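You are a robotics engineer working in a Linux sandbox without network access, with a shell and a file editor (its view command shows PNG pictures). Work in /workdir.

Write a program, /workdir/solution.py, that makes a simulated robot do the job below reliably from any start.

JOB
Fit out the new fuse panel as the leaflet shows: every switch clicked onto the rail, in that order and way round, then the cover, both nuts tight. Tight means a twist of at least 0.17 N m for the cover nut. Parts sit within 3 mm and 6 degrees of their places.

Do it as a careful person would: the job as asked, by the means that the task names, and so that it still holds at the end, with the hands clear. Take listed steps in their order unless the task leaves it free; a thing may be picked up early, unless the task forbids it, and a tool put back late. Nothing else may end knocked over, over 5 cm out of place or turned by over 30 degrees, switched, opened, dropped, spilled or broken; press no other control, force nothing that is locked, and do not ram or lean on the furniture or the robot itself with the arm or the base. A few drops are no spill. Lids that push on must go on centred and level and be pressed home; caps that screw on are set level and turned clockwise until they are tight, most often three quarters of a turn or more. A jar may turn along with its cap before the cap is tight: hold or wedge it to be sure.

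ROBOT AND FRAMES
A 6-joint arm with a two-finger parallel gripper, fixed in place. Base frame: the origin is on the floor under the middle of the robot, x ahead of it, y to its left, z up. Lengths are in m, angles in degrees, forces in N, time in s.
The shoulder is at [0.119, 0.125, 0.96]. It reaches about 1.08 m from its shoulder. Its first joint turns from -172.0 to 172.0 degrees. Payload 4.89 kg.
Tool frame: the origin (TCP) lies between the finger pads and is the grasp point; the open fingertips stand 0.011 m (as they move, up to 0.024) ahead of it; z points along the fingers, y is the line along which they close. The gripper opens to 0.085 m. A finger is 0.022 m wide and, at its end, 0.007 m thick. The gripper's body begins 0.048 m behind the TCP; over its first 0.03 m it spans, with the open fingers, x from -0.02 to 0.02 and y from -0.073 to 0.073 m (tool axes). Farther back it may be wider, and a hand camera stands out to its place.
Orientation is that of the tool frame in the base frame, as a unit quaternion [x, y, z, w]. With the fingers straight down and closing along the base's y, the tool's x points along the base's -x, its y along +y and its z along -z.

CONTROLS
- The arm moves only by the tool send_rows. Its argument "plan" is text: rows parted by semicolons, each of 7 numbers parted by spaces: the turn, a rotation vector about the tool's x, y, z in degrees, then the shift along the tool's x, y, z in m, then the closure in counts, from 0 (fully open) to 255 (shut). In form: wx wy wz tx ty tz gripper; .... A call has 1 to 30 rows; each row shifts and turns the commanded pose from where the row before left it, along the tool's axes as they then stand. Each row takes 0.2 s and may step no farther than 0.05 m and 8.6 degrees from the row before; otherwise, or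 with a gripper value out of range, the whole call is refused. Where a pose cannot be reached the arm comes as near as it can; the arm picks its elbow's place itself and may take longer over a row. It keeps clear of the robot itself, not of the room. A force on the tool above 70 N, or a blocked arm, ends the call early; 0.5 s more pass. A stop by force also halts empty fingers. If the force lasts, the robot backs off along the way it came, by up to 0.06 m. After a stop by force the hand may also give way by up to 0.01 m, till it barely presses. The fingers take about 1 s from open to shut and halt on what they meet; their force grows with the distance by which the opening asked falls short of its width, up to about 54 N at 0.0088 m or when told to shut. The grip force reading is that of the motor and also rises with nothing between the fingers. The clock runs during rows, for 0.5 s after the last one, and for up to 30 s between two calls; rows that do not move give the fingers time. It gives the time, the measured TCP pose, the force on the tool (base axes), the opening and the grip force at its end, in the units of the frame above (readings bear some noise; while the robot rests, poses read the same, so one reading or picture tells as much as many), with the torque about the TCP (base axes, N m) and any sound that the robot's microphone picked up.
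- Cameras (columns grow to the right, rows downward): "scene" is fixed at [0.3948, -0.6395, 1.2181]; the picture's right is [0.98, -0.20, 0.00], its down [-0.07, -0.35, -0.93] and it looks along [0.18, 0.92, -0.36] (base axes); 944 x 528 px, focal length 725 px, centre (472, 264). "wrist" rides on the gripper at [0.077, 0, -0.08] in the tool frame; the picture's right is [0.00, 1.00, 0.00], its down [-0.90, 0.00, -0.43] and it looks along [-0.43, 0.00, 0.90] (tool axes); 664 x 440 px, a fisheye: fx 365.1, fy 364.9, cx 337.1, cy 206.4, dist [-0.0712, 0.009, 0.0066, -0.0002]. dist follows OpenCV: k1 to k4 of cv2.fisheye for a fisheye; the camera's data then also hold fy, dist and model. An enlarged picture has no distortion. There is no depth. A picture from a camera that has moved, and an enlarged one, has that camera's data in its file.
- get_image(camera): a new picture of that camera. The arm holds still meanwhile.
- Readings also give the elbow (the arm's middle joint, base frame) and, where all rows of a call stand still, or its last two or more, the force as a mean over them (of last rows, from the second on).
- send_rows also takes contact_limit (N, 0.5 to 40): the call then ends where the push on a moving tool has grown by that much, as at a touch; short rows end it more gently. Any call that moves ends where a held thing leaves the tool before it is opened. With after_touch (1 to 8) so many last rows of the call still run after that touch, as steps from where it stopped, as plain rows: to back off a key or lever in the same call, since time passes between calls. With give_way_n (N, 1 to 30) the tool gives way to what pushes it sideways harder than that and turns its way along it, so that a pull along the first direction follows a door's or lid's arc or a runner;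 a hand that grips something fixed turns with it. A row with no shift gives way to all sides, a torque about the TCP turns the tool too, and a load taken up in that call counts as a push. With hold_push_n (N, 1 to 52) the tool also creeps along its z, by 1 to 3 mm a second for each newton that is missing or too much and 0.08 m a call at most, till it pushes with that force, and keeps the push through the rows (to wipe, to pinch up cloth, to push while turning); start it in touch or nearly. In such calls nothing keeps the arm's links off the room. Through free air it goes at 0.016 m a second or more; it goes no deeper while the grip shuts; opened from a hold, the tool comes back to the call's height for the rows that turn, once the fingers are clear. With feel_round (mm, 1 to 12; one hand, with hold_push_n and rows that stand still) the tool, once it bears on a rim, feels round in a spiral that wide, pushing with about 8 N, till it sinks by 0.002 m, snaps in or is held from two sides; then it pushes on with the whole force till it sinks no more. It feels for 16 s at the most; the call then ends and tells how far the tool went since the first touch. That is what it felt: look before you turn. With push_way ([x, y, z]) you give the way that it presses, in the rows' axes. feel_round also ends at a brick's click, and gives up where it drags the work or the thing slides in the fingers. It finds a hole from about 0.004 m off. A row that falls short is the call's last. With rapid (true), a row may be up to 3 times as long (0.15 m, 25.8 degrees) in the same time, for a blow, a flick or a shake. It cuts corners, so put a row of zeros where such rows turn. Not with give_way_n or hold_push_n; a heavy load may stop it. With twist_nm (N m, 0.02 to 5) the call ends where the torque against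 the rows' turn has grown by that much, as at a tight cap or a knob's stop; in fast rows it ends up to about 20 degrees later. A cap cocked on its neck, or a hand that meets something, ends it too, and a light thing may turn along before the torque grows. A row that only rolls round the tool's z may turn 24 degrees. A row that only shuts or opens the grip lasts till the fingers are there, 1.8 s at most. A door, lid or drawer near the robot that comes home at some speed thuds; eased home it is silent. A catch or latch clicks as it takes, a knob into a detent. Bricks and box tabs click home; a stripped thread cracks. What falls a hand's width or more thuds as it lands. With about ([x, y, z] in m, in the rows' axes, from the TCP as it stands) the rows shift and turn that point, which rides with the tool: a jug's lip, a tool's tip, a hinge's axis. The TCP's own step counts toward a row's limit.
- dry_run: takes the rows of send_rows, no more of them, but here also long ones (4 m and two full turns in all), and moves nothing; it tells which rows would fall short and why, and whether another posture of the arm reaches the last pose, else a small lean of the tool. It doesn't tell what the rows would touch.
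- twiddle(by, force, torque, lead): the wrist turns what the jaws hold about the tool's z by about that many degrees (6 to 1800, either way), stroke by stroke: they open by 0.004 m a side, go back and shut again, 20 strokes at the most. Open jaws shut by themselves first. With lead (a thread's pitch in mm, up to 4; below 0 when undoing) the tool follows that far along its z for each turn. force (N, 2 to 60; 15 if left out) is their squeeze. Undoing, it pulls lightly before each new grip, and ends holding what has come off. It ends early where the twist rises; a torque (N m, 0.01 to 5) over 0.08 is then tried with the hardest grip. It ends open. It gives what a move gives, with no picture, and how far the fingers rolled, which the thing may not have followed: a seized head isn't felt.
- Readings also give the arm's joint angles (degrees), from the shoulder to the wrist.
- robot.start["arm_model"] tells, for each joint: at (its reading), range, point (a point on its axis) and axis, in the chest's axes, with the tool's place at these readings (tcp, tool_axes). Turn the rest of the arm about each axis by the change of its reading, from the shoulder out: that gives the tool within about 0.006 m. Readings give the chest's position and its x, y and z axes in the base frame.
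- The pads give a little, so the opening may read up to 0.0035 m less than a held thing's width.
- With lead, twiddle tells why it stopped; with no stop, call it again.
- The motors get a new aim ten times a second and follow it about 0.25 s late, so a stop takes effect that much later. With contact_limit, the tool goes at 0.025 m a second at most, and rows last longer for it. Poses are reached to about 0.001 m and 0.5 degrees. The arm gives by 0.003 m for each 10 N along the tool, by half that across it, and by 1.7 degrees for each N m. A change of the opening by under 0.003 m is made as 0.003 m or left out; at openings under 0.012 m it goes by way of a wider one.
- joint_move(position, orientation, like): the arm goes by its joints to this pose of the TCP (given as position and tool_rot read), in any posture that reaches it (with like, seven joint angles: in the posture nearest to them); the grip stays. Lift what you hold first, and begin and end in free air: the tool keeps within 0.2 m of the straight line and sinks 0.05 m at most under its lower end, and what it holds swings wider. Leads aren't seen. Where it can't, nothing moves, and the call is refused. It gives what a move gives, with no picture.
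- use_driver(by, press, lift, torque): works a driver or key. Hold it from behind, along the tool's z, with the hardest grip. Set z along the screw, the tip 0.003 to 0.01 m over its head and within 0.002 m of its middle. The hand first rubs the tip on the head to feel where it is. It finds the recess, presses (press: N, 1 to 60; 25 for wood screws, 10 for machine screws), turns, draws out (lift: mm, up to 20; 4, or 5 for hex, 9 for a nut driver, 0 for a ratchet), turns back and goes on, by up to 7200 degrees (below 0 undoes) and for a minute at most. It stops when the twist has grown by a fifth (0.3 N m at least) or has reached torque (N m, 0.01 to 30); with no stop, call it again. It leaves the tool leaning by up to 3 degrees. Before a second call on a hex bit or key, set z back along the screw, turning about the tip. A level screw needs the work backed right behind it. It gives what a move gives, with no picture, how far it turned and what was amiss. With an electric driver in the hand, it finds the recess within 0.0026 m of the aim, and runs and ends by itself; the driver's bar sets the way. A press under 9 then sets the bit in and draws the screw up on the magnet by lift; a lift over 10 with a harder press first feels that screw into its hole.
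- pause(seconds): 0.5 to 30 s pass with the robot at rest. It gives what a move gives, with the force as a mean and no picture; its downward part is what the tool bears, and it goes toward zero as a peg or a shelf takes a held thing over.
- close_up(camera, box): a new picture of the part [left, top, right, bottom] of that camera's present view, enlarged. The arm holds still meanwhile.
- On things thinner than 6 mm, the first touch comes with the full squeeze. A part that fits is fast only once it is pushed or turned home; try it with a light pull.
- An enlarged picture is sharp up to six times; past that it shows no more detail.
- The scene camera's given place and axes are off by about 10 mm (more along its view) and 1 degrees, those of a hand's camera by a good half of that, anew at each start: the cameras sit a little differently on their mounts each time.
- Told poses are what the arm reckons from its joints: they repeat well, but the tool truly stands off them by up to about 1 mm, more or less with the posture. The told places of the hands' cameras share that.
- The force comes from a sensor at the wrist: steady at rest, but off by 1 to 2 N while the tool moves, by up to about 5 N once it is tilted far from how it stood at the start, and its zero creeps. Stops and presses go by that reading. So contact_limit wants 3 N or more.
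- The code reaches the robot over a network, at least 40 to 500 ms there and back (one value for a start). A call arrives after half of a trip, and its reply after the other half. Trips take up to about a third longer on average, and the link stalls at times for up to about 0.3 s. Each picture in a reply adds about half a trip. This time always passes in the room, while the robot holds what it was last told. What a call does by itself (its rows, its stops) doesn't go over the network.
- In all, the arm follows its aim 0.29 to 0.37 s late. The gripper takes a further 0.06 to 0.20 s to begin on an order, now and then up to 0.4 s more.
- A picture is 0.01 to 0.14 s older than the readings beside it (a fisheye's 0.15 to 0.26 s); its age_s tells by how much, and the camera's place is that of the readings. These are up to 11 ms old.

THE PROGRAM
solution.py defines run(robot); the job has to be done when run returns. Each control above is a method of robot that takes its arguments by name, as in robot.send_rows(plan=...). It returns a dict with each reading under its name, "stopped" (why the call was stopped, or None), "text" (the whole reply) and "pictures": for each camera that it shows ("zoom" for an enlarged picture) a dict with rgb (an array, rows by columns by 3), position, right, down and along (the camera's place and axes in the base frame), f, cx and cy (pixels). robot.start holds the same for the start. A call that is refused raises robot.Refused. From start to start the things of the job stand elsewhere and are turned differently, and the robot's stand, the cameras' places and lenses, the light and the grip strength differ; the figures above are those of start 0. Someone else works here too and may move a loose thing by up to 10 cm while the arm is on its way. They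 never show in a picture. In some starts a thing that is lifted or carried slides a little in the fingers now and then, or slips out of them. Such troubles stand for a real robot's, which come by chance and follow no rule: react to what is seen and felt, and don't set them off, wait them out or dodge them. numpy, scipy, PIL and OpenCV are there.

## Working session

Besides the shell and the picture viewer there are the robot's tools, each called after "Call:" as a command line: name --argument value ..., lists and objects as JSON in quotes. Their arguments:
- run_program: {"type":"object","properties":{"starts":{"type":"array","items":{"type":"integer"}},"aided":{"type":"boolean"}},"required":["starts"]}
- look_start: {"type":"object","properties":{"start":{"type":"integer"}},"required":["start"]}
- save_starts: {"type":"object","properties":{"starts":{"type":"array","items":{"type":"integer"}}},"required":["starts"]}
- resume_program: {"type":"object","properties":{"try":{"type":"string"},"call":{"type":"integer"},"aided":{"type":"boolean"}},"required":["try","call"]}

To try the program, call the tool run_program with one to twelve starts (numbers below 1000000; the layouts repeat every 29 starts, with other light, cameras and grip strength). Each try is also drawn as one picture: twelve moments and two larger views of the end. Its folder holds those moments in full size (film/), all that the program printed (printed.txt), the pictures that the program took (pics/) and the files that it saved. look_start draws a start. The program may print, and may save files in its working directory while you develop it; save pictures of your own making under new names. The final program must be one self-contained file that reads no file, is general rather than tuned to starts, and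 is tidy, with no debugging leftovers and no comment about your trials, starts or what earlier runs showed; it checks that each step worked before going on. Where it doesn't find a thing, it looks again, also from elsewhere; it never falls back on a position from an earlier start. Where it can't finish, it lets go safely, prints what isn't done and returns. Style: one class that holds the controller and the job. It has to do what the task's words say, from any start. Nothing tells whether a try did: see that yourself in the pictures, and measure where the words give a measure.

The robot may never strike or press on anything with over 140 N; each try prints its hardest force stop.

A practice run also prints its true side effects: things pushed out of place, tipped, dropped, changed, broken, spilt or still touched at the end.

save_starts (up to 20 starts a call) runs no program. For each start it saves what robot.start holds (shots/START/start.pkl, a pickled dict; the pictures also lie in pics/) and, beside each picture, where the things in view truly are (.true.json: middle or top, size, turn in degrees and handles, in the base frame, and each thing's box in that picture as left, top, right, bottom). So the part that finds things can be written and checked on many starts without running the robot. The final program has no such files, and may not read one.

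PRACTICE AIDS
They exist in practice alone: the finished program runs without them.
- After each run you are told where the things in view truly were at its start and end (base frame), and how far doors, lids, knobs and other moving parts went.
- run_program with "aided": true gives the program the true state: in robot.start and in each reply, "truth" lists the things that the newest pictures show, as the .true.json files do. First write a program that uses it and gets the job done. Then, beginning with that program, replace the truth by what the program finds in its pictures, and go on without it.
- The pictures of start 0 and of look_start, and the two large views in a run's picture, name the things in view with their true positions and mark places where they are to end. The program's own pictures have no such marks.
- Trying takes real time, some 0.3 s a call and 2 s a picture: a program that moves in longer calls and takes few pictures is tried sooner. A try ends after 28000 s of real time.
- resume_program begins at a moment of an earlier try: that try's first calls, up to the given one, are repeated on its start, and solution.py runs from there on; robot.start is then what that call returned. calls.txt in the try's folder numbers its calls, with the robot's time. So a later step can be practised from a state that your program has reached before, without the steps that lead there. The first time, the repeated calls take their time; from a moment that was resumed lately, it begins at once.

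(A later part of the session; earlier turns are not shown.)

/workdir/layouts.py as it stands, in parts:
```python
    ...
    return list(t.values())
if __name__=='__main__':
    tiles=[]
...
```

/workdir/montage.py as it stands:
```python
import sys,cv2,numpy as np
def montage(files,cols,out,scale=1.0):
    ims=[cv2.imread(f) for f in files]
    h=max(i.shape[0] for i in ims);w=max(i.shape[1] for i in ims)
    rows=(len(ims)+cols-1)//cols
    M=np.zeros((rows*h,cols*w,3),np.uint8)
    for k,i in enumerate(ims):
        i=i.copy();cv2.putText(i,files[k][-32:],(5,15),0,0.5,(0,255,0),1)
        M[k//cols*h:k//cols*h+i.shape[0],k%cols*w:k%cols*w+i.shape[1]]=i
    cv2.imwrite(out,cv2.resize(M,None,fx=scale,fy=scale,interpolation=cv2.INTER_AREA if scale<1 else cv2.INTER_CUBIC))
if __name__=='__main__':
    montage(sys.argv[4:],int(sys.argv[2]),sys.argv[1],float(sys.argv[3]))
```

View /workdir/tmp/m1.png

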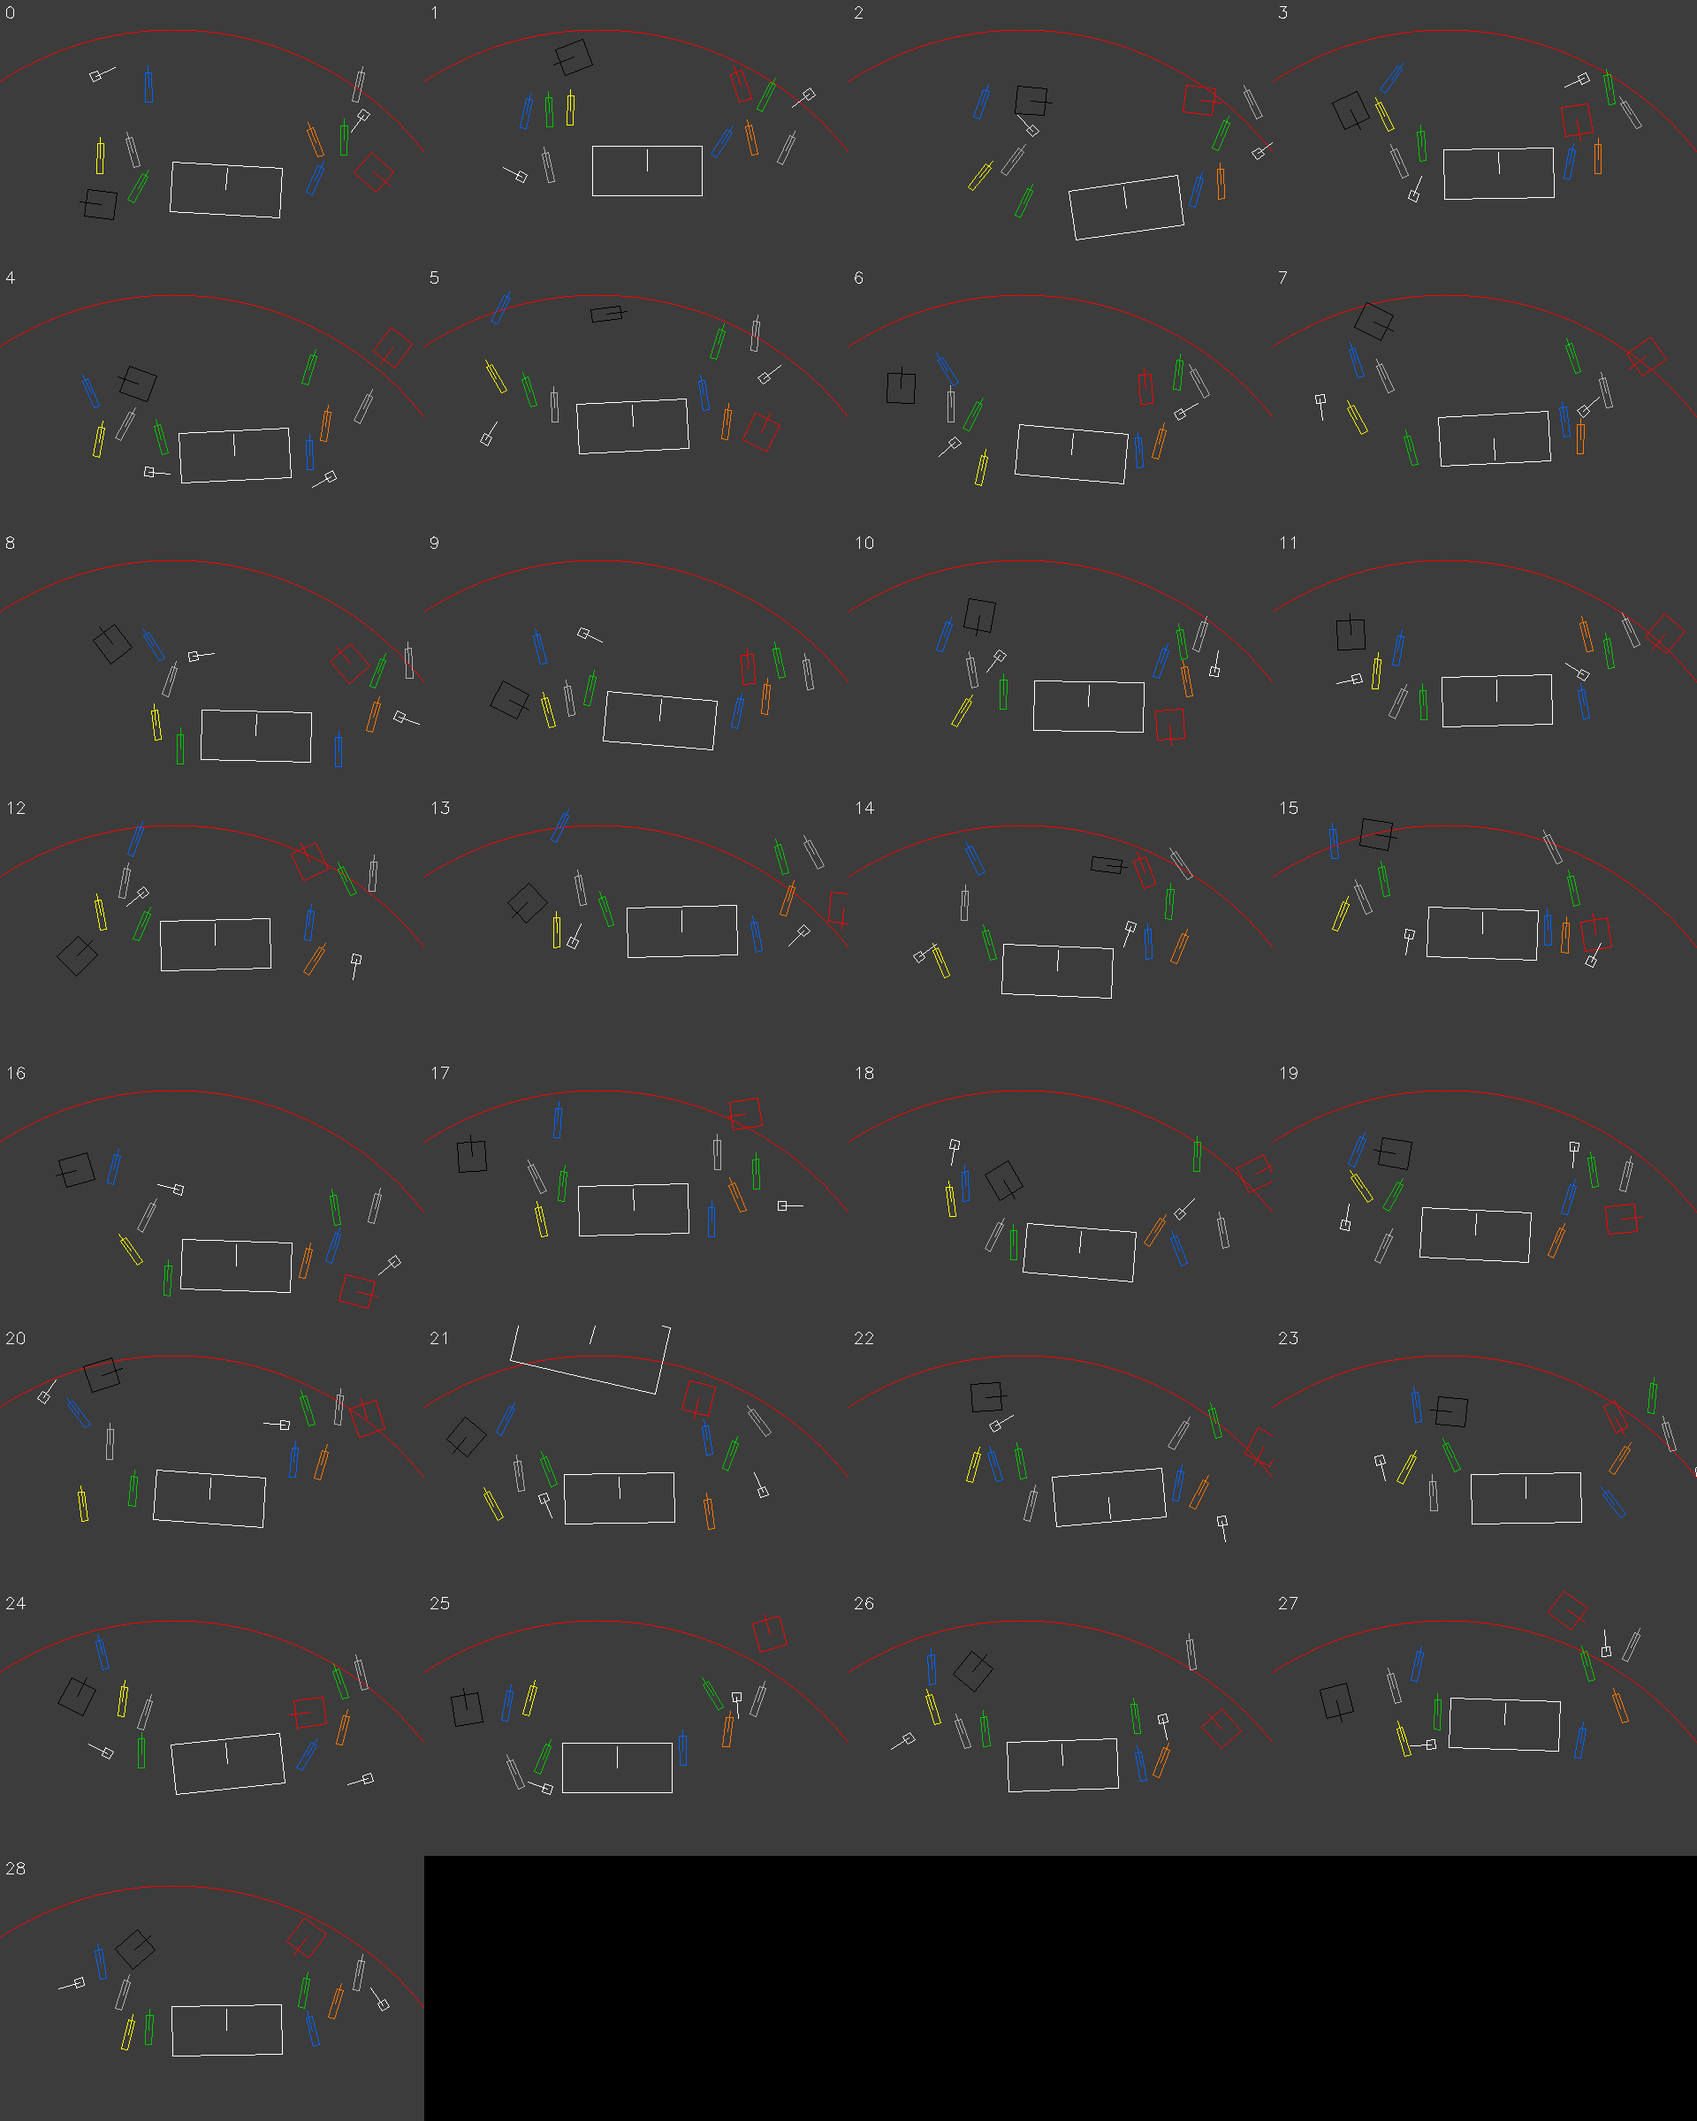

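```bash
cd /workdir; cat > dev.py <<'E'
import numpy as np, pickle, time, cv2, json
from scipy.spatial.transform import Rotation as Rot
def rv(v): return Rot.from_rotvec(np.radians(v)).as_matrix()
def down(yaw):
    c,s=np.cos(np.radians(yaw)),np.sin(np.radians(yaw))
    return np.array([[-c,-s,0],[-s,c,0],[0,0,-1.]])
def load(f):
    d=json.load(open(f[:-4]+'.json')); d={k:(np.array(v) if isinstance(v,list) else v) for k,v in d.items()}
    d['rgb']=cv2.imread(f)[:,:,::-1].copy(); return d
def hit(pic,u,v,z):
    r=pic['along']+pic['right']*(u-pic['cx'])/pic['f']+pic['down']*(v-pic['cy'])/pic['f']
    return pic['position']+r*(z-pic['position'][2])/r[2]
class D:
    def __init__(s,robot):
        s.r=robot; s.last=robot.start; s.g=0
    @property
    def p(s): return np.array(s.last['position'])
    @property
    def R(s): return Rot.from_quat(s.last['tool_rot']).as_matrix()
    def rows(s,p,R,step=0.045,turn=8,n=None):
        p0,R0=s.p,s.R
        w=Rot.from_matrix(R0.T@R).as_rotvec()
        n=n or max(1,int(np.ceil(max(np.linalg.norm(p-p0)/step,np.degrees(np.linalg.norm(w))/turn))))
        rows=[]
        for i in range(n):
            Ri=R0@Rot.from_rotvec(w*i/n).as_matrix()
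            rows.append([*np.degrees(w/n),*(Ri.T@(p-p0)/n),s.g])
        return rows
    def send(s,rows,**k):
        s.last=s.r.send_rows(plan='; '.join(' '.join('%.5f'%x for x in r[:6])+' %d'%r[6] for r in rows),**k); return s.last
    def go(s,p,R=None,step=0.045,turn=8,**k):
        p=np.array(p,float); R=s.R if R is None else R
        rows=s.rows(p,R,step,turn)
        for i in range(0,len(rows),30): s.send(rows[i:i+30],**k)
        return s.last
    def grip(s,g,n=1):
        s.g=g; return s.send([[0]*6+[g]]*n)
    def cam_at(s,target,dist,yaw,tilt):
        R=down(yaw)@rv([0,tilt,0])
        al=R@np.array([-0.43,0,0.903])
        return np.array(target)-al*dist-R@np.array([0.077,0,-0.08]),R
    def zoom(s,half=166,c=(332,206),cam='wrist'):
        return s.r.close_up(camera=cam,box=[c[0]-half,c[1]-half,c[0]+half,c[1]+half])['pictures']['zoom']
    def show(s,tag=''):
        l=s.last
        extra=[x for x in l['text'].split('\n') if not x.split(':')[0] in ('time','position','tool_rot','ft_force','moment','grip_width','finger_force','joint angles','elbow','chest position','chest axes',"joints allow a turn about the tool's z of")]
        print(tag,'t',l['time'],'p',l['position'],'F',l['ft_force'],'M',l['moment'],'w',l['grip_width'],l['finger_force'],'|',l['stopped'],extra)
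E
python3 -c "
from dev import *
p=load('runs/003_start2/pics/008_zoom.png')
for u,v,z in ((130,222,0.76),(530,222,0.76),(130,283,.76),(530,283,.76),(42,408,0.81),(632,408,.81)): print(hit(p,u,v,z))
"
cat > solution.py <<'E'
import sys; sys.path.insert(0,'/workdir')
from dev import *
def run(robot):
    d=D(robot); t0=time.time()
    B=np.array([0.664,0.245,0.77])
    for yaw,tilt,dist in ((45,0,0.33),(45,25,0.33),(-45,0,0.30),(-45,25,0.33),(0,10,0.3),(90,10,0.3),(135,0,0.3),(135,25,0.25),(180,25,0.33)):
        p,R=d.cam_at(B,dist,yaw,tilt)
        d.go(p,R); d.show(); print(p,d.last['joint angles'])
        z=d.zoom(200); print(z['f'],z['cx'],z['cy'],z['rgb'].shape,time.time()-t0)
    for box in ([0,0,664,440],[0,0,300,300],[364,0,664,300],[0,0,664,300]):
        try:
            z=robot.close_up(camera='wrist',box=box)['pictures']['zoom']; print(box,z['f'],z['cx'],z['cy'],z['rgb'].shape,z['along'])
        except robot.Refused as e: print(e)
    # parts
    for T,views in (([0.351,0.285,0.78],((20,10,0.2),(-70,-10,0.2),(110,-10,0.2),(110,25,0.2))),([0.57,0.476,0.76],((45,25,0.2),(40,-10,0.2),(130,0,0.2))),([0.547,0.071,0.75],((53,25,0.33),(53,-10,0.33),(-37,0,0.3),(143,0,0.3))),([0.513,0.413,0.75],((45,0,0.2),))):
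        for yaw,tilt,dist in views:
            p,R=d.cam_at(T,dist,yaw,tilt)
            d.go(p,R); d.show()
            z=d.zoom(110 if dist<0.25 else 200)
    print(time.time()-t0)
E
```

```text
[0.71982608 0.13973361 0.76      ]
[0.5704825  0.28931218 0.76      ]
[0.74833021 0.16096928 0.76      ]
[0.59223507 0.31734792 0.76      ]
[0.80844545 0.16883229 0.81      ]
[0.59438934 0.38339986 0.81      ]
```

Call:
run_program --starts '[2]'

```text
start 2: the program ran to its end; ended at 63 s after 46 calls; force stops 0; side effects: none; picture: runs/004_start2/film.png
truly, at the start (base frame, m): fuse panel cover middle [0.547, 0.071, 0.749], turned -37.0 degrees; main switch middle [0.908, 0.14, 0.758], turned -142.0 degrees; earth trip switch middle [0.57, 0.476, 0.758], turned -140.0 degrees; grey breaker middle [0.411, 0.391, 0.779], turned -82.0 degrees; grey breaker middle [1.007, 0.025, 0.779], turned -19.0 degrees; blue breaker middle [0.718, -0.038, 0.779], turned -61.0 degrees; blue breaker middle [0.464, 0.568, 0.779], turned -64.0 degrees; orange breaker middle [0.783, -0.07, 0.779], turned -43.0 degrees; green breaker middle [0.351, 0.285, 0.779], turned -70.0 degrees; yellow breaker middle [0.314, 0.426, 0.779], turned -84.0 degrees; green breaker middle [0.88, 0.027, 0.779], turned -68.0 degrees; cover nut middle [0.513, 0.413, 0.747], turned -2.0 degrees; cover nut middle [0.919, -0.084, 0.747], turned -97.0 degrees
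truly, at the end (base frame, m): fuse panel cover middle [0.547, 0.071, 0.749], turned -37.0 degrees; main switch middle [0.908, 0.14, 0.758], turned -142.0 degrees; earth trip switch middle [0.57, 0.476, 0.758], turned -140.0 degrees; grey breaker middle [0.411, 0.391, 0.779], turned -82.0 degrees; grey breaker middle [1.007, 0.025, 0.779], turned -19.0 degrees; blue breaker middle [0.718, -0.038, 0.779], turned -61.0 degrees; blue breaker middle [0.464, 0.568, 0.779], turned -64.0 degrees; orange breaker middle [0.783, -0.07, 0.779], turned -43.0 degrees; green breaker middle [0.351, 0.285, 0.779], turned -70.0 degrees; yellow breaker middle [0.314, 0.426, 0.779], turned -84.0 degrees; green breaker middle [0.88, 0.027, 0.779], turned -68.0 degrees; cover nut middle [0.513, 0.413, 0.747], turned -2.0 degrees; cover nut middle [0.919, -0.084, 0.747], turned -97.0 degrees; fuse panel leaflet middle [0.804, 0.476, 0.873], turned -48.0 degrees
 26.4, 0.0, 81.2, 97.5, 88.5, 9.6]
444.6 343.4 332.7 (664, 664, 3) 7.919099569320679
 t 14.3 p [0.6638, 0.2272, 0.9666] F [0.2, 0.3, 0.1] M [-0.05, 0.03, -0.02] w 0.0851 0.1 | None []
[0.664      0.22693943 0.96702951] [12.3, 25.2, 0.0, 85.0, 107.8, 99.7, -77.2]
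444.6 343.4 332.7 (664, 664, 3) 10.001500129699707
 t 16.4 p [0.7012, 0.208, 0.9613] F [0.8, -0.2, 0.0] M [0.0, 0.13, 0.01] w 0.0851 0.0 | None []
[0.70076955 0.20823045 0.9609    ] [6.4, 27.0, 0.0, 83.2, 110.1, 89.8, -128.7]
444.6 343.4 332.7 (664, 664, 3) 11.619012594223022
 t 18.2 p [0.6399, 0.2692, 0.9151] F [0.4, -0.6, 0.5] M [0.09, 0.08, -0.01] w 0.0851 0.0 | None []
[0.63999074 0.26900926 0.91498422] [21.3, 25.1, 0.0, 100.6, 136.3, 112.8, -115.9]
444.6 343.4 332.7 (664, 664, 3) 13.001123189926147
 t 20.3 p [0.6305, 0.2454, 0.995] F [0.7, -0.7, -0.2] M [0.05, 0.16, 0.0] w 0.0851 0.2 | None []
[0.63069282 0.245      0.99499396] [13.1, 11.6, 0.0, 109.6, 145.6, 95.7, -168.3]
444.6 343.4 332.7 (664, 664, 3) 14.576982975006104
[0, 0, 664, 440] 154.8 331.8 331.8 (664, 664, 3) [-0.0093 -0.0066 -0.9999]
[0, 0, 300, 300] 257.7 552.5 552.5 (664, 664, 3) [-0.0093 -0.0065 -0.9999]
[364, 0, 664, 300] 259.4 107.6 556.1 (664, 664, 3) [-0.0093 -0.0065 -0.9999]
[0, 0, 664, 300] 154.8 331.8 331.8 (664, 664, 3) [-0.0094 -0.0066 -0.9999]
 t 26.1 p [0.3592, 0.2887, 0.8795] F [0.2, -0.1, 0.4] M [0.05, 0.0, 0.03] w 0.0851 0.1 | None []
 t 29.4 p [0.3415, 0.3097, 0.8778] F [0.1, -0.2, -0.2] M [0.03, 0.01, -0.01] w 0.0851 0.0 | None []
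 t 35.0 p [0.3598, 0.2599, 0.8775] F [0.9, 0.4, 0.3] M [-0.07, 0.14, 0.05] w 0.0851 0.0 | None []
 t 36.9 p [0.3398, 0.3181, 0.8751] F [0.4, -0.8, 0.0] M [0.07, 0.06, -0.04] w 0.0851 0.0 | None []
 t 39.8 p [0.5949, 0.4985, 0.8535] F [0.6, 0.2, 0.4] M [-0.02, 0.01, -0.01] w 0.0851 0.0 | None []
 t 41.7 p [0.5495, 0.4596, 0.8578] F [0.4, -0.7, -0.1] M [0.13, 0.09, 0.02] w 0.0851 0.1 | None []
 t 45.0 p [0.5761, 0.4693, 0.8604] F [0.0, -0.5, -0.1] M [0.05, 0.0, 0.03] w 0.0851 0.2 | None []
 t 48.2 p [0.5679, 0.0967, 0.974] F [0.3, 0.8, 0.0] M [-0.1, 0.01, 0.0] w 0.0851 0.1 | None []
 t 50.2 p [0.4862, -0.01, 0.9533] F [0.6, -0.3, -0.2] M [0.05, 0.12, 0.02] w 0.0851 0.0 | None []
 t 53.5 p [0.5051, 0.1018, 0.9409] F [0.3, -0.7, 0.0] M [0.08, 0.02, 0.01] w 0.0851 0.0 | None []
 t 59.0 p [0.5878, 0.0402, 0.9409] F [0.3, -0.3, -0.1] M [0.01, 0.05, 0.0] w 0.0851 0.1 | None []
 t 62.6 p [0.5062, 0.4058, 0.8503] F [0.1, 0.2, -0.2] M [-0.05, 0.01, 0.01] w 0.0851 0.1 | None []
42.381651163101196
```

```bash
cd /workdir; ls runs/004_start2/pics/*zoom.png | tr '\n' ' '; F=($(ls runs/004_start2/pics/*zoom.png)); python3 montage.py tmp/m1.png 3 1.0 ${F[@]:0:9};  python3 montage.py tmp/m2.png 3 1.0 ${F[@]:13:9}; python3 montage.py tmp/m3.png 3 1.0 ${F[@]:22:3}
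```

```text
runs/004_start2/pics/002_zoom.png runs/004_start2/pics/004_zoom.png runs/004_start2/pics/007_zoom.png runs/004_start2/pics/009_zoom.png runs/004_start2/pics/011_zoom.png runs/004_start2/pics/014_zoom.png runs/004_start2/pics/016_zoom.png runs/004_start2/pics/018_zoom.png runs/004_start2/pics/021_zoom.png runs/004_start2/pics/022_zoom.png runs/004_start2/pics/023_zoom.png runs/004_start2/pics/024_zoom.png runs/004_start2/pics/025_zoom.png runs/004_start2/pics/028_zoom.png runs/004_start2/pics/030_zoom.png runs/004_start2/pics/033_zoom.png runs/004_start2/pics/035_zoom.png runs/004_start2/pics/037_zoom.png runs/004_start2/pics/040_zoom.png runs/004_start2/pics/042_zoom.png runs/004_start2/pics/045_zoom.png runs/004_start2/pics/047_zoom.png runs/004_start2/pics/050_zoom.png runs/004_start2/pics/053_zoom.png runs/004_start2/pics/055_zoom.png 
```

View /workdir/tmp/m1.png

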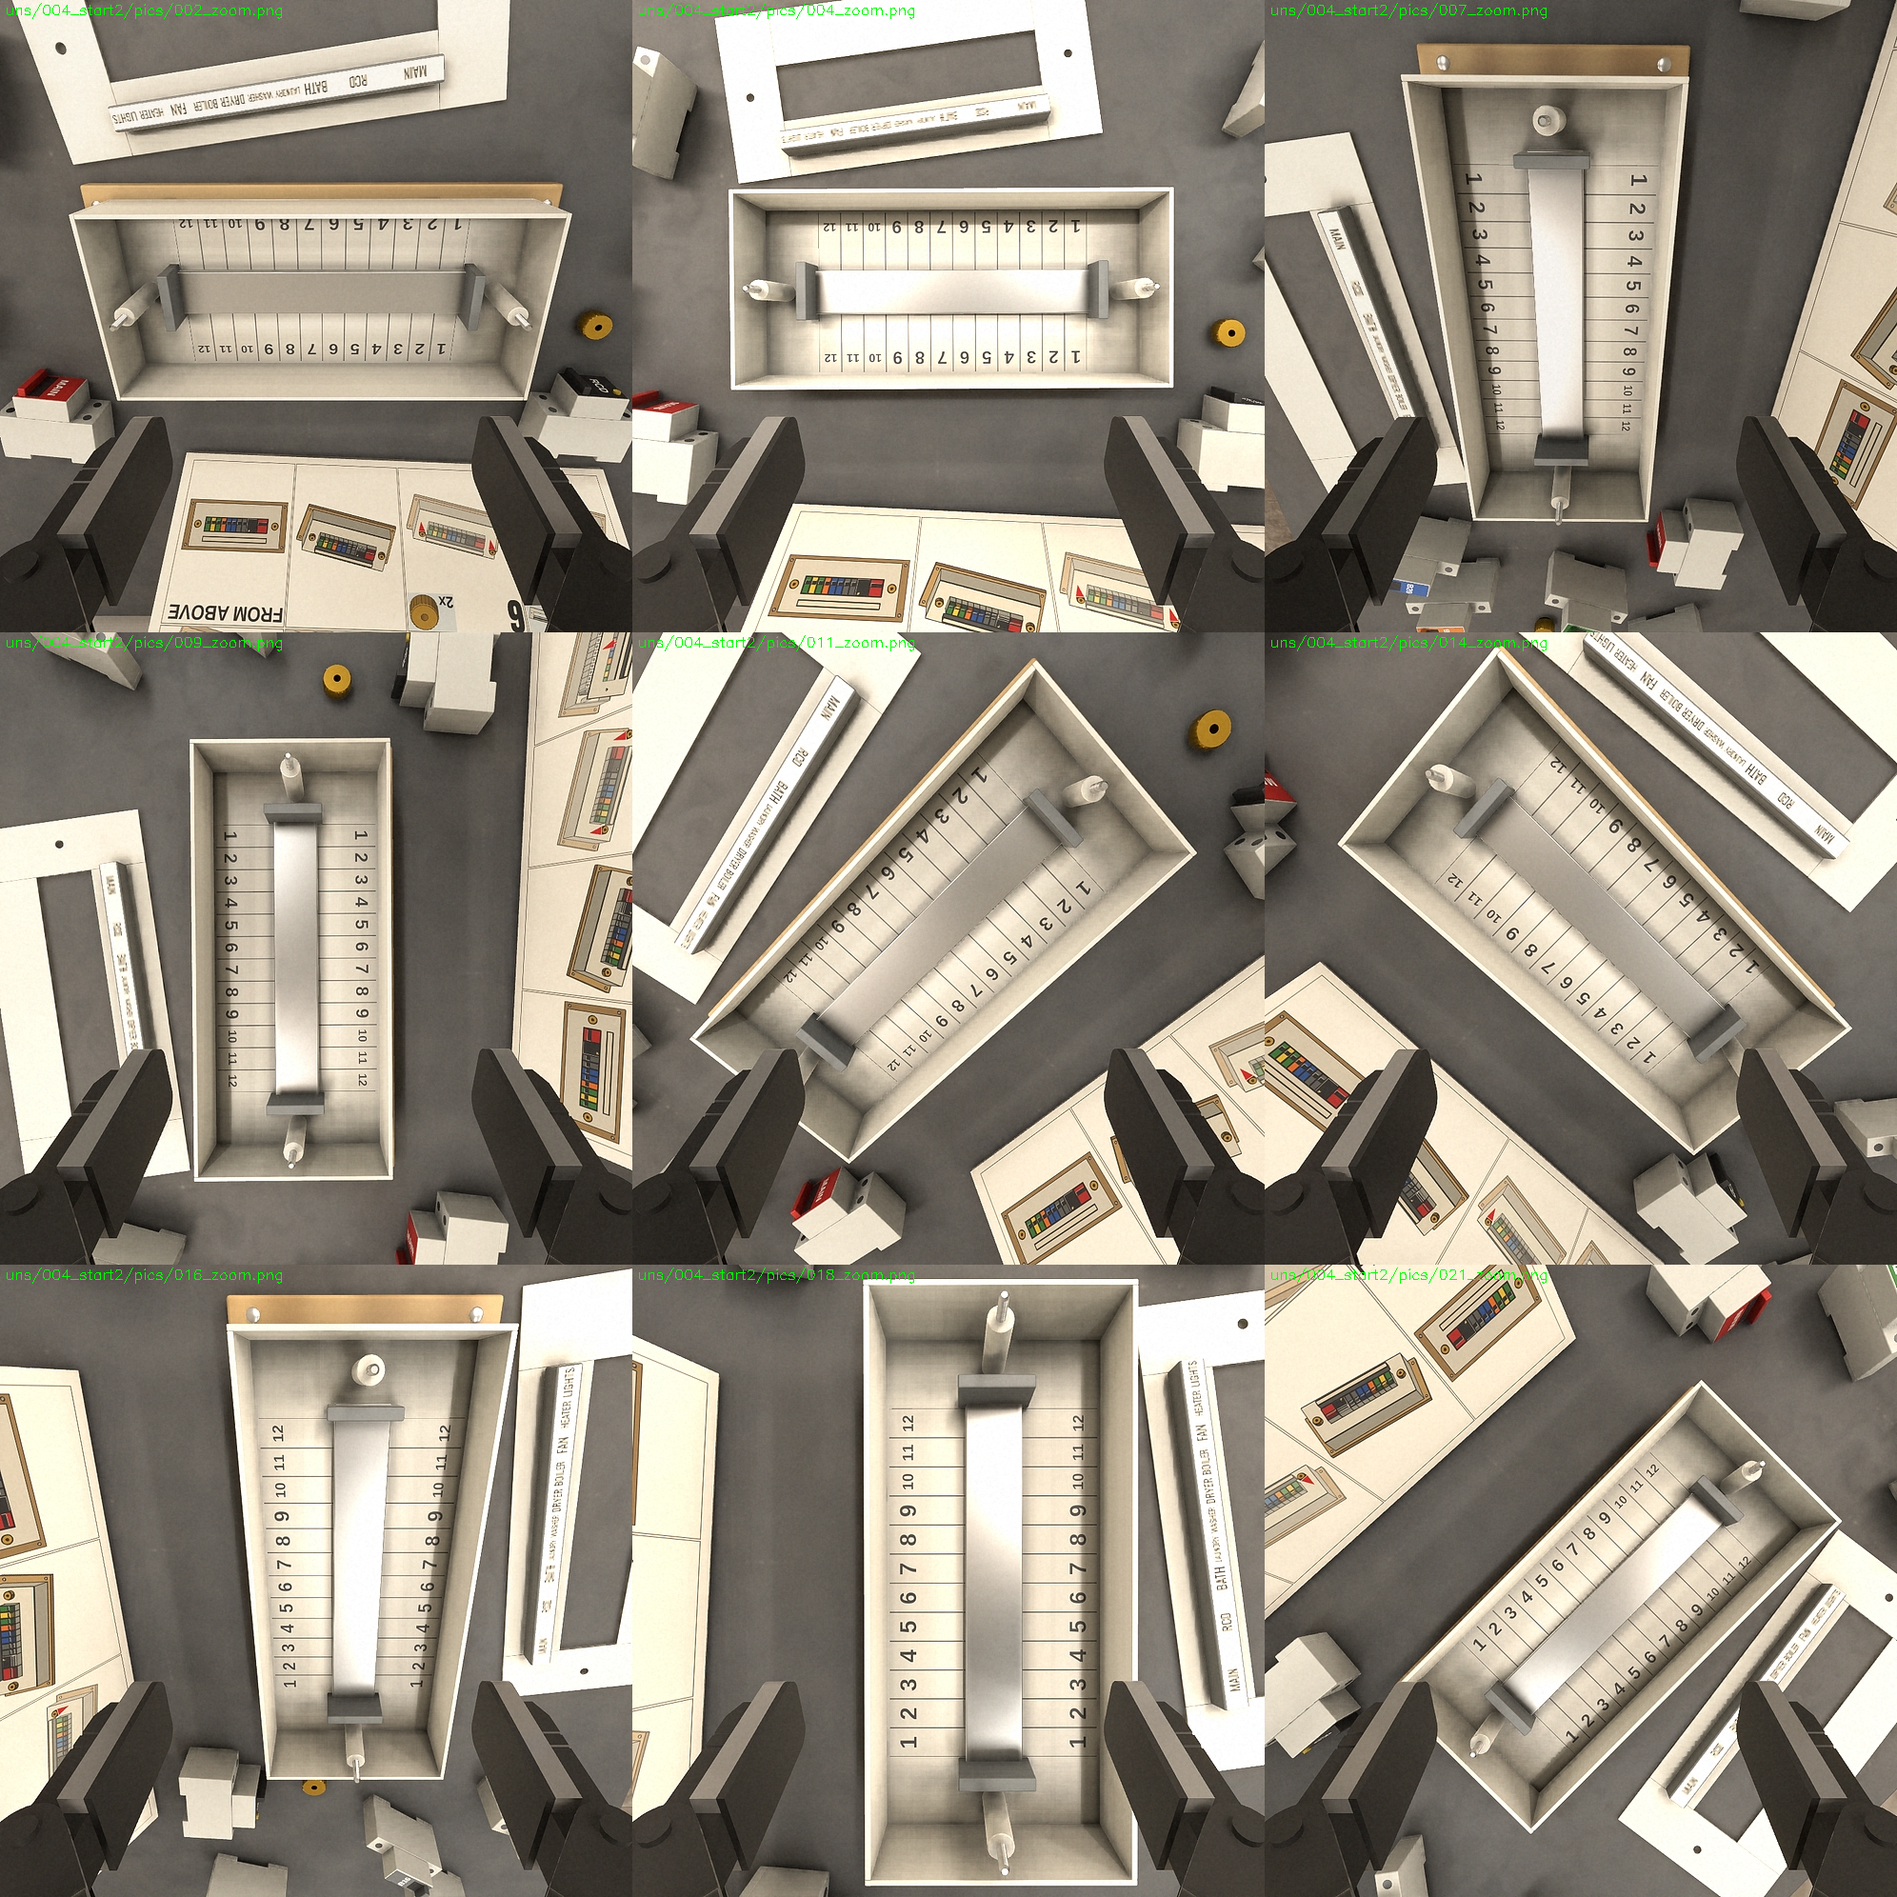

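View /workdir/tmp/m2.png

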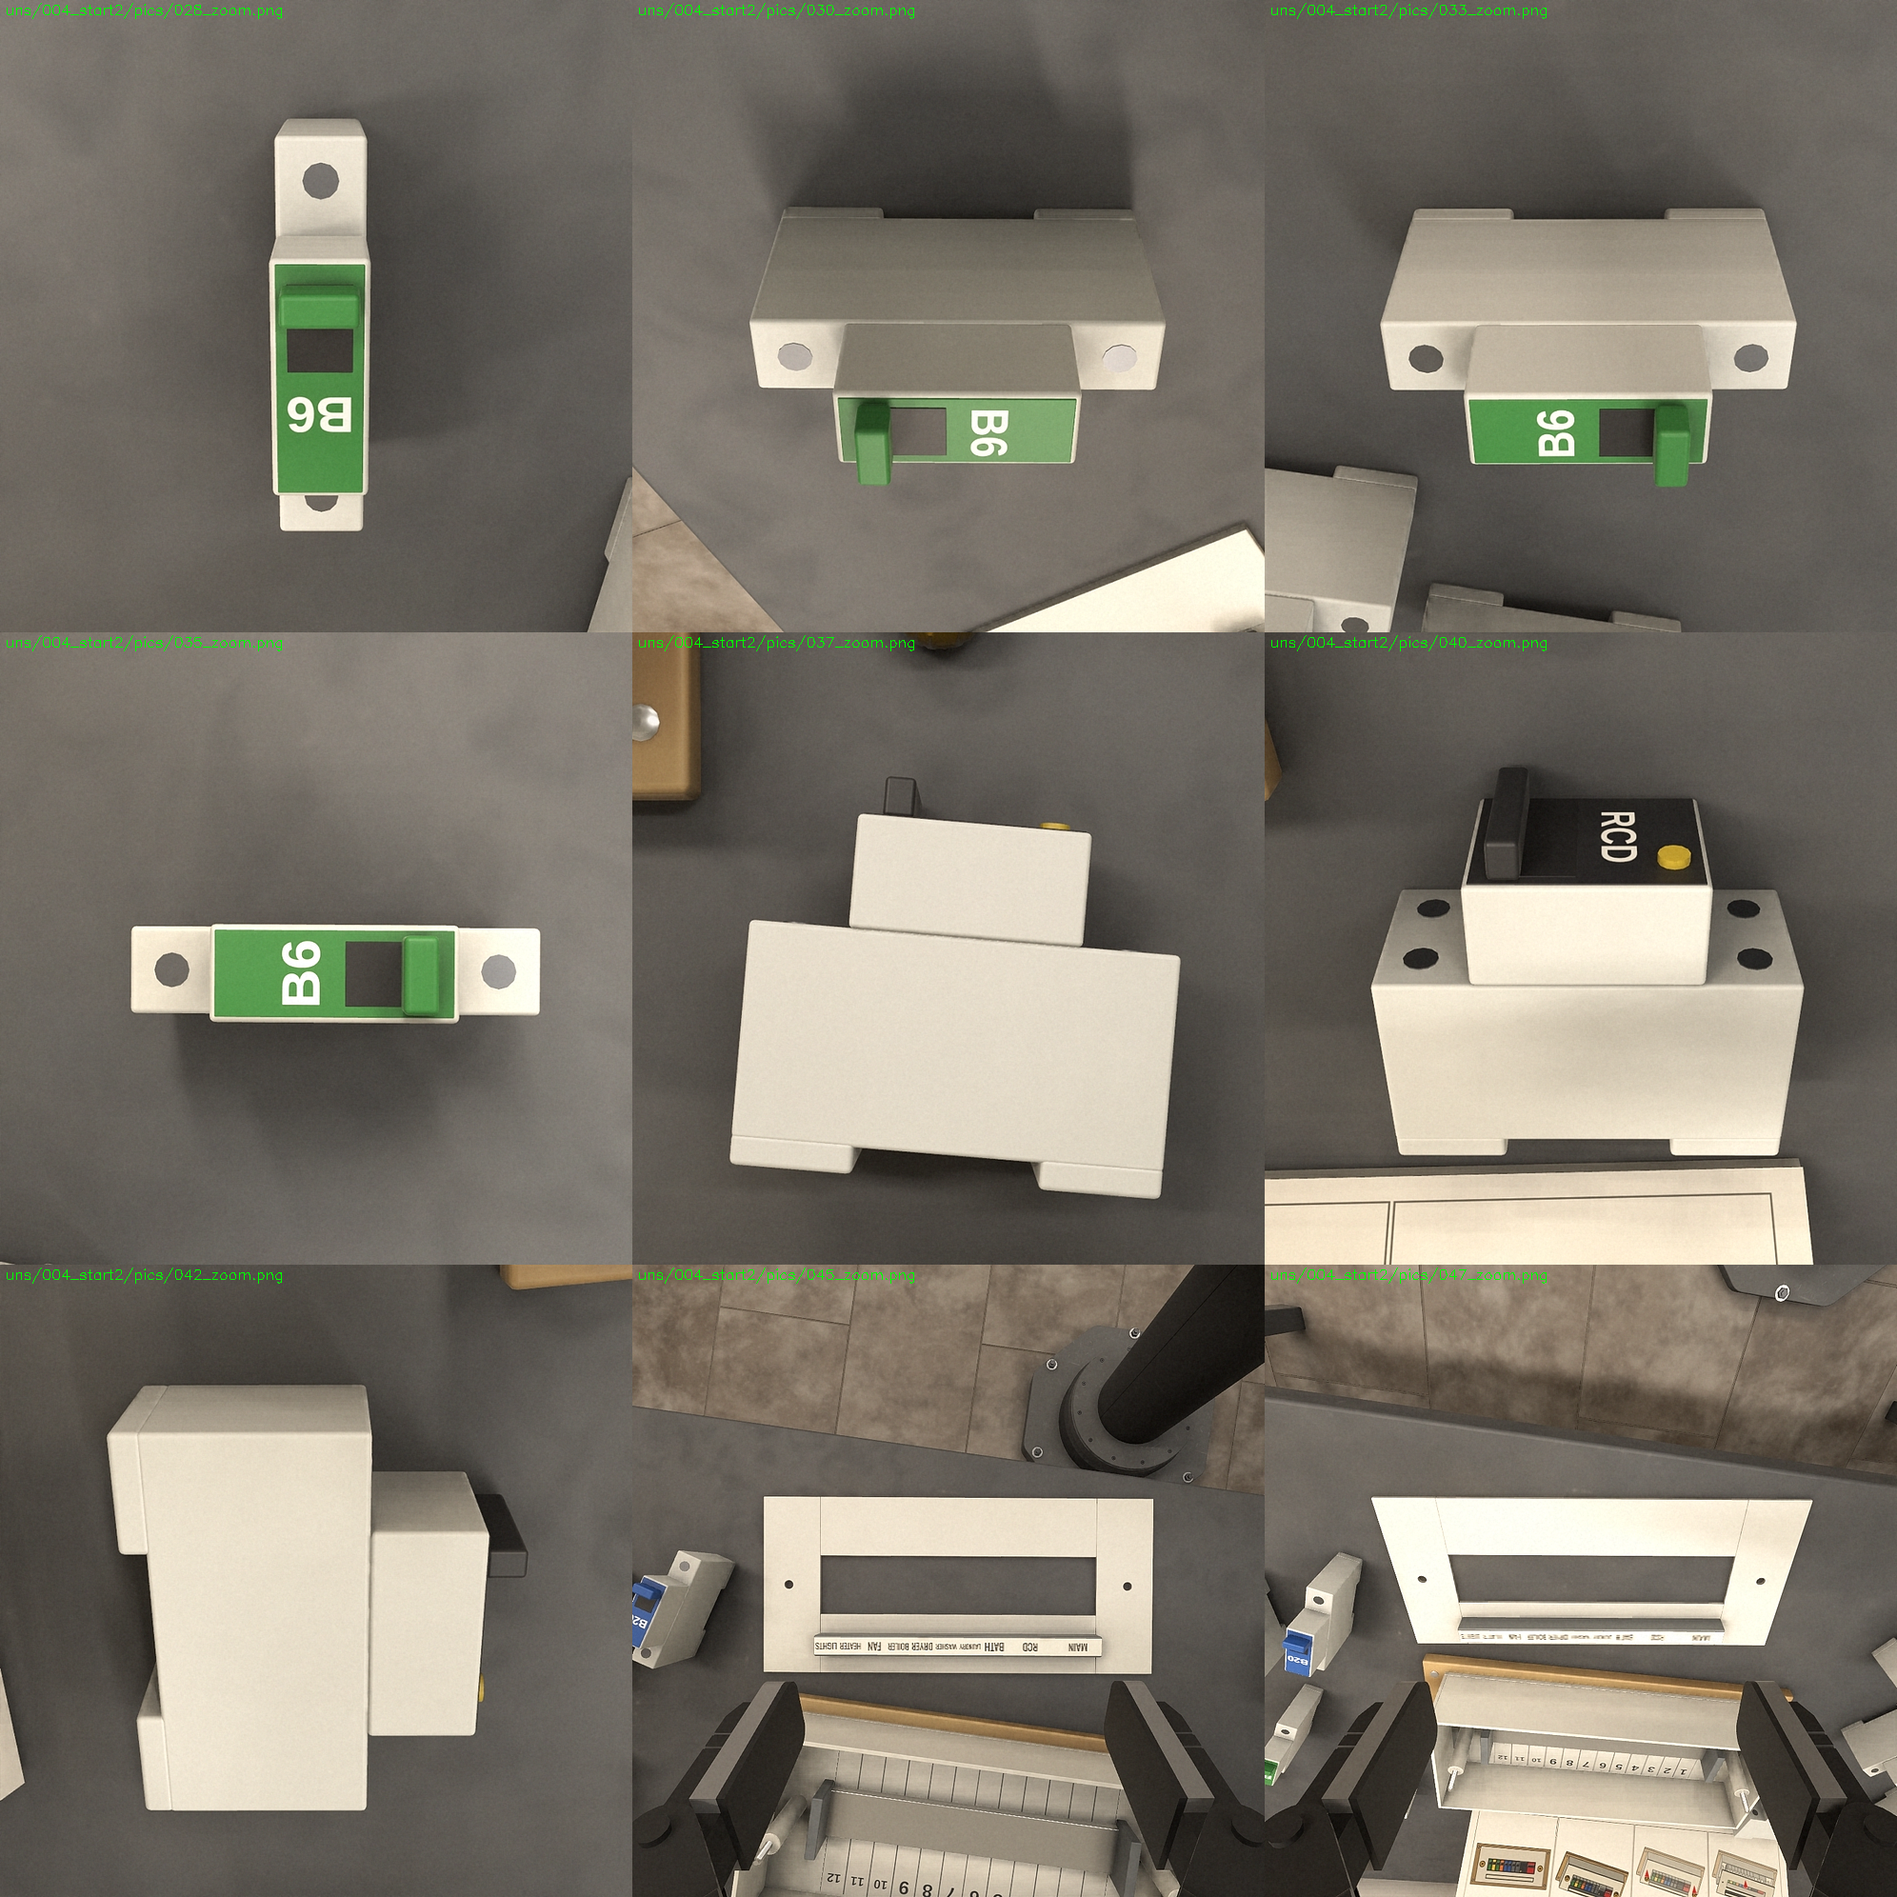

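```bash
cd /workdir; cat > measure.py <<'E'
from dev import *
import glob
from scipy.optimize import least_squares
from scipy.ndimage import map_coordinates
def campose(p,dl):
    R=np.c_[p['right'],p['down'],p['along']]; U,_,V=np.linalg.svd(R); R=U@V
    return R@Rot.from_rotvec(dl[3:6]).as_matrix(), p['position']+R@dl[:3]
def proj(p,dl,X):
    R,t=campose(p,dl); c=(X-t)@R
    f=p['f']*(1+(dl[6] if len(dl)>6 else 0))
    return np.c_[p['cx']+f*c[:,0]/c[:,2],p['cy']+f*c[:,1]/c[:,2]]
def hidden(X,eye,boxes):
    d=eye-X; d=np.where(abs(d)<1e-9,1e-9,d); out=np.zeros(len(X),bool)
    for lo,hi in boxes:
        a=(np.array(lo)+2e-4-X)/d;b=(np.array(hi)-2e-4-X)/d
        t0=np.minimum(a,b).max(1);t1=np.maximum(a,b).min(1)
        out|=(t1>np.maximum(t0,0))
    return out
def rect(x0,x1,y0,y1,z,k=0):
    return [((x0,y0,z),(x1,y0,z),k),((x1,y0,z),(x1,y1,z),k),((x1,y1,z),(x0,y1,z),k),((x0,y1,z),(x0,y0,z),k)]
def sample(segs,ns):
    P=[];T=[];K=[]
    for (a,b,k),n in zip(segs,ns):
        a=np.array(a);b=np.array(b);t=((np.arange(n)+1)/(n+1))[:,None]
        P.append(a+(b-a)*t);T.append(np.tile((b-a)/np.linalg.norm(b-a),(n,1)));K+= [k]*n
    return np.vstack(P),np.vstack(T),np.array(K)
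def fit(pics,model,par,free,dl,freecam,ranges,out=None,step=0.004,fing=True):
    names=list(free)
    def pose(q): 
        return Rot.from_euler('zyx',[q['yaw'],q.get('ry',0),q.get('rx',0)],degrees=True).as_matrix()@q.get('R0',np.eye(3)) if 0 else Rot.from_rotvec(np.radians([q.get('rx',0),q.get('ry',0),0])).as_matrix()@Rot.from_euler('z',q['yaw'],degrees=True).as_matrix()@q.get('R0',np.eye(3)),np.array([q['x'],q['y'],q['z']])/1000
    segs,_=model(par); ns=[max(2,int(np.linalg.norm(np.subtract(b,a))/1000/step)) for a,b,k in segs]
    for rg in ranges:
        segs,boxes=model(par);P,T,K=sample(segs,ns);P=P/1000;boxes=np.array(boxes)/1000
        R,t=pose(par);obs=[]
        for p in pics:
            eye=(campose(p,dl)[1]-t)@R
            uv=proj(p,dl,P@R.T+t);d=proj(p,dl,(P+1e-4*T)@R.T+t)-uv;d/=np.linalg.norm(d,axis=1)[:,None];n=np.c_[-d[:,1],d[:,0]]
            ok=~hidden(P,eye,boxes)&(uv.min(1)>5)&(uv.max(1)<658)
            if fing and p['f']<800: ok&=~((uv[:,1]>p['cy']+0.22*p['f'])&(abs(uv[:,0]-p['cx'])>0.33*p['f']))
            s=np.arange(-rg-1,rg+1.01,0.5);g=p['rgb'].astype(np.float32)
            prof=0
            for a in(-1.5,0,1.5):
                q=(uv[:,None]+a*d[:,None]+s[None,:,None]*n[:,None]-OFF).astype(np.float32)
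                prof=prof+cv2.remap(g,q[...,0],q[...,1],cv2.INTER_CUBIC)/3
            gr=np.linalg.norm(prof[:,3:-1]-prof[:,1:-3],axis=2)
            ri=(prof[:,4:]+prof[:,:-4]-2*prof[:,2:-2]).mean(2)
            gr=np.where((K==1)[:,None],ri,gr);ss=s[2:-2]
            j=np.argmax(gr*np.exp(-0.5*(ss/rg)**2),1).clip(1,len(ss)-2);i=np.arange(len(j))
            a,b,c=gr[i,j-1],gr[i,j],gr[i,j+1];off=ss[j]+0.5*np.clip(0.5*(a-c)/np.minimum(a-2*b+c,-1e-6),-1,1)
            ok&=b>10
            obs.append((np.where(ok)[0],(uv+off[:,None]*n)[ok],n[ok]))
        def res(v):
            q=dict(par);q.update(zip(names,v));d2=dl.copy();d2[freecam]=v[len(names):]/1000
            P=sample(model(q)[0],ns)[0]/1000;R,t=pose(q);X=P@R.T+t
            return np.concatenate([((proj(p,d2,X[i])-m)*n).sum(1) for p,(i,m,n) in zip(pics,obs)])
        r=least_squares(res,np.r_[[par[k] for k in names],dl[freecam]*1000],loss='cauchy',f_scale=max(0.4,rg/5),x_scale=1,diff_step=None,max_nfev=15)
        par=dict(par);par.update(zip(names,r.x));dl=dl.copy();dl[freecam]=r.x[len(names):]/1000
    print('med res',np.median(abs(r.fun)),len(r.fun),{k:round(float(par[k]),2) for k in names},np.round(dl*1000,2))
    if out:
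        ims=[]
        segs,boxes=model(par);P,T,K=sample(segs,ns);R,t=pose(par)
        for p,(i,m,n) in zip(pics,obs):
            im=cv2.resize(p['rgb'][:,:,::-1],None,fx=2,fy=2,interpolation=cv2.INTER_CUBIC)
            for u in proj(p,dl,P[i]/1000@R.T+t): cv2.circle(im,(int((u[0]+.5-OFF)*2),int((u[1]+.5-OFF)*2)),1,(0,0,255),-1)
            ims.append(im)
        for k,im in enumerate(ims): cv2.imwrite(f'{out}{k}.png',im)
    return par,dl
OFF=0.5
def boxmodel(q):
    s=rect(-q['ox'],q['ox'],-q['oy'],q['oy'],q['h'])+rect(-q['ix'],q['ix'],-q['iy'],q['iy'],q['h'])
    s+=rect(-q['bx'],q['bx'],-q['by'],q['by'],q['bh'])
    for i in range(1,12):
        x=(i-6)*q['pitch']+q['x0']
        s+=[((x,24,q['fl']),(x,44,q['fl']),1),((x,-24,q['fl']),(x,-44,q['fl']),1)]
    s+=[((-100,y*q['rw'],q['rh']),(100,y*q['rw'],q['rh']),0) for y in(-1,1)]
    s+=rect(q['s0'],q['s1'],-q['sw'],q['sw'],q['sh'])+rect(-q['s1'],-q['s0'],-q['sw'],q['sw'],q['sh'])
    b=[((-q['ox'],-q['oy'],0),(q['ox'],-q['iy'],q['h'])),((-q['ox'],q['iy'],0),(q['ox'],q['oy'],q['h'])),((-q['ox'],-q['oy'],0),(-q['ix'],q['oy'],q['h'])),((q['ix'],-q['oy'],0),(q['ox'],q['oy'],q['h'])),((-q['ox'],-q['oy'],0),(q['ox'],q['oy'],q['fl'])),((-110,-q['rw'],0),(110,q['rw'],q['rh'])),((q['s0'],-q['sw'],0),(q['s1'],q['sw'],q['sh'])),((-q['s1'],-q['sw'],0),(-q['s0'],q['sw'],q['sh']))]
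    return s,b
F=sorted(glob.glob('runs/004_start2/pics/*zoom.png'))
if __name__=='__main__':
    pics=[load(f) for f in F[:9]]
    # rough triangulation from picked corners (montage coordinates)
    k=1992/1932
    pts={'rim_fl':[(0,582,217),(1,1195,191),(2,1428,76),(3,193,752),(4,1053,681),(5,1885,1047),(6,453,1812),(7,1160,1919),(8,1559,1865)],
         'rim_fr':[(0,70,217),(1,741,193),(2,1502,531),(3,197,1201),(4,704,1058),(5,1524,668),(6,527,1349),(7,1159,1303),(8,1875,1549)],
         'rim_bl':[(0,539,407),(1,1195,395),(2,1721,78),(3,398,754),(4,1218,868),(5,1725,1174),(6,273,1812),(7,881,1919)],
         'rim_br':[(0,121,407),(1,744,397),(2,1679,531),(3,400,1202),(4,865,1184),(5,1363,859),(6,231,1348),(7,879,1303),(8,1732,1406)],
         'board_fl':[(0,573,188),(2,1443,45)],'board_bl':[(2,1721,46)],
         'stud_l':[(0,536,330),(1,1178,291),(2,1573,123),(3,294,770),(4,1124,801),(6,363,1812),(7,1023,1906),(8,1500,1790)],
         'stud_r':[(0,118,330),(1,760,293),(2,1586,530),(3,297,1187),(5,1457,790),(6,381,1395),(7,1023,1319),(8,1793,1491)],
         'post_l':[(0,528,321),(1,1168,292),(2,1577,123),(3,294,777),(4,1116,802),(7,1021,1883),(8,1507,1783)],
         'stop_l_out_back':[(0,493,336),(1,1130,325),(2,1619,157),(3,326,819),(4,1102,852),(7,977,1825)],
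         'rail':[(0,183,277),(1,831,276)],
         'line6_back':[(0,329,368),(1,970,378)]}
    pts.pop('board_bl')
    keys=list(pts)
    def res(v):
        r=[]
        for j,kk in enumerate(keys):
            for i,u,w in pts[kk]:
                r+=list(proj(pics[i],v[:6],v[6+3*j:9+3*j][None])[0]-np.array([u*k-664*(i%3),w*k-664*(i//3)]))
        return np.array(r)
    r=least_squares(res,np.r_[np.zeros(6),np.tile([0.66,0.24,0.8],len(keys))],loss='soft_l1')
    X=r.x[6:].reshape(-1,3);print(r.x[:6],np.abs(r.fun).mean())
    c=X[:4].mean(0);e=X[1]-X[0]+X[3]-X[2];yaw=np.degrees(np.arctan2(e[1],e[0]));print(c,yaw);c[2]=0.74
    for kk,x in zip(keys,X): print(kk,np.round((x-c)@rv([0,0,yaw])*1000,1))
E
python3 measure.py
```

```text
[ 0.00196038 -0.00293033 -0.00194224  0.00515298 -0.00226851  0.01040793] 1.0768316594924001
[0.650492   0.22604885 0.80619729] -45.490318310763016
rim_fl [-153.7  -69.6   66.6]
rim_fr [153.7 -69.4  66.7]
rim_bl [-154.3   69.6   65.6]
rim_br [154.4  69.4  65.9]
board_fl [-173.8  -79.    12.2]
stud_l [-1.346e+02  1.000e-01  8.320e+01]
stud_r [134.3  -0.3  82.7]
post_l [-134.8   -0.5   68.1]
stop_l_out_back [-117.3   21.1   44.9]
rail [108.2 -17.4  23.5]
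line6_back [ 0.1 63.8 19.6]
```

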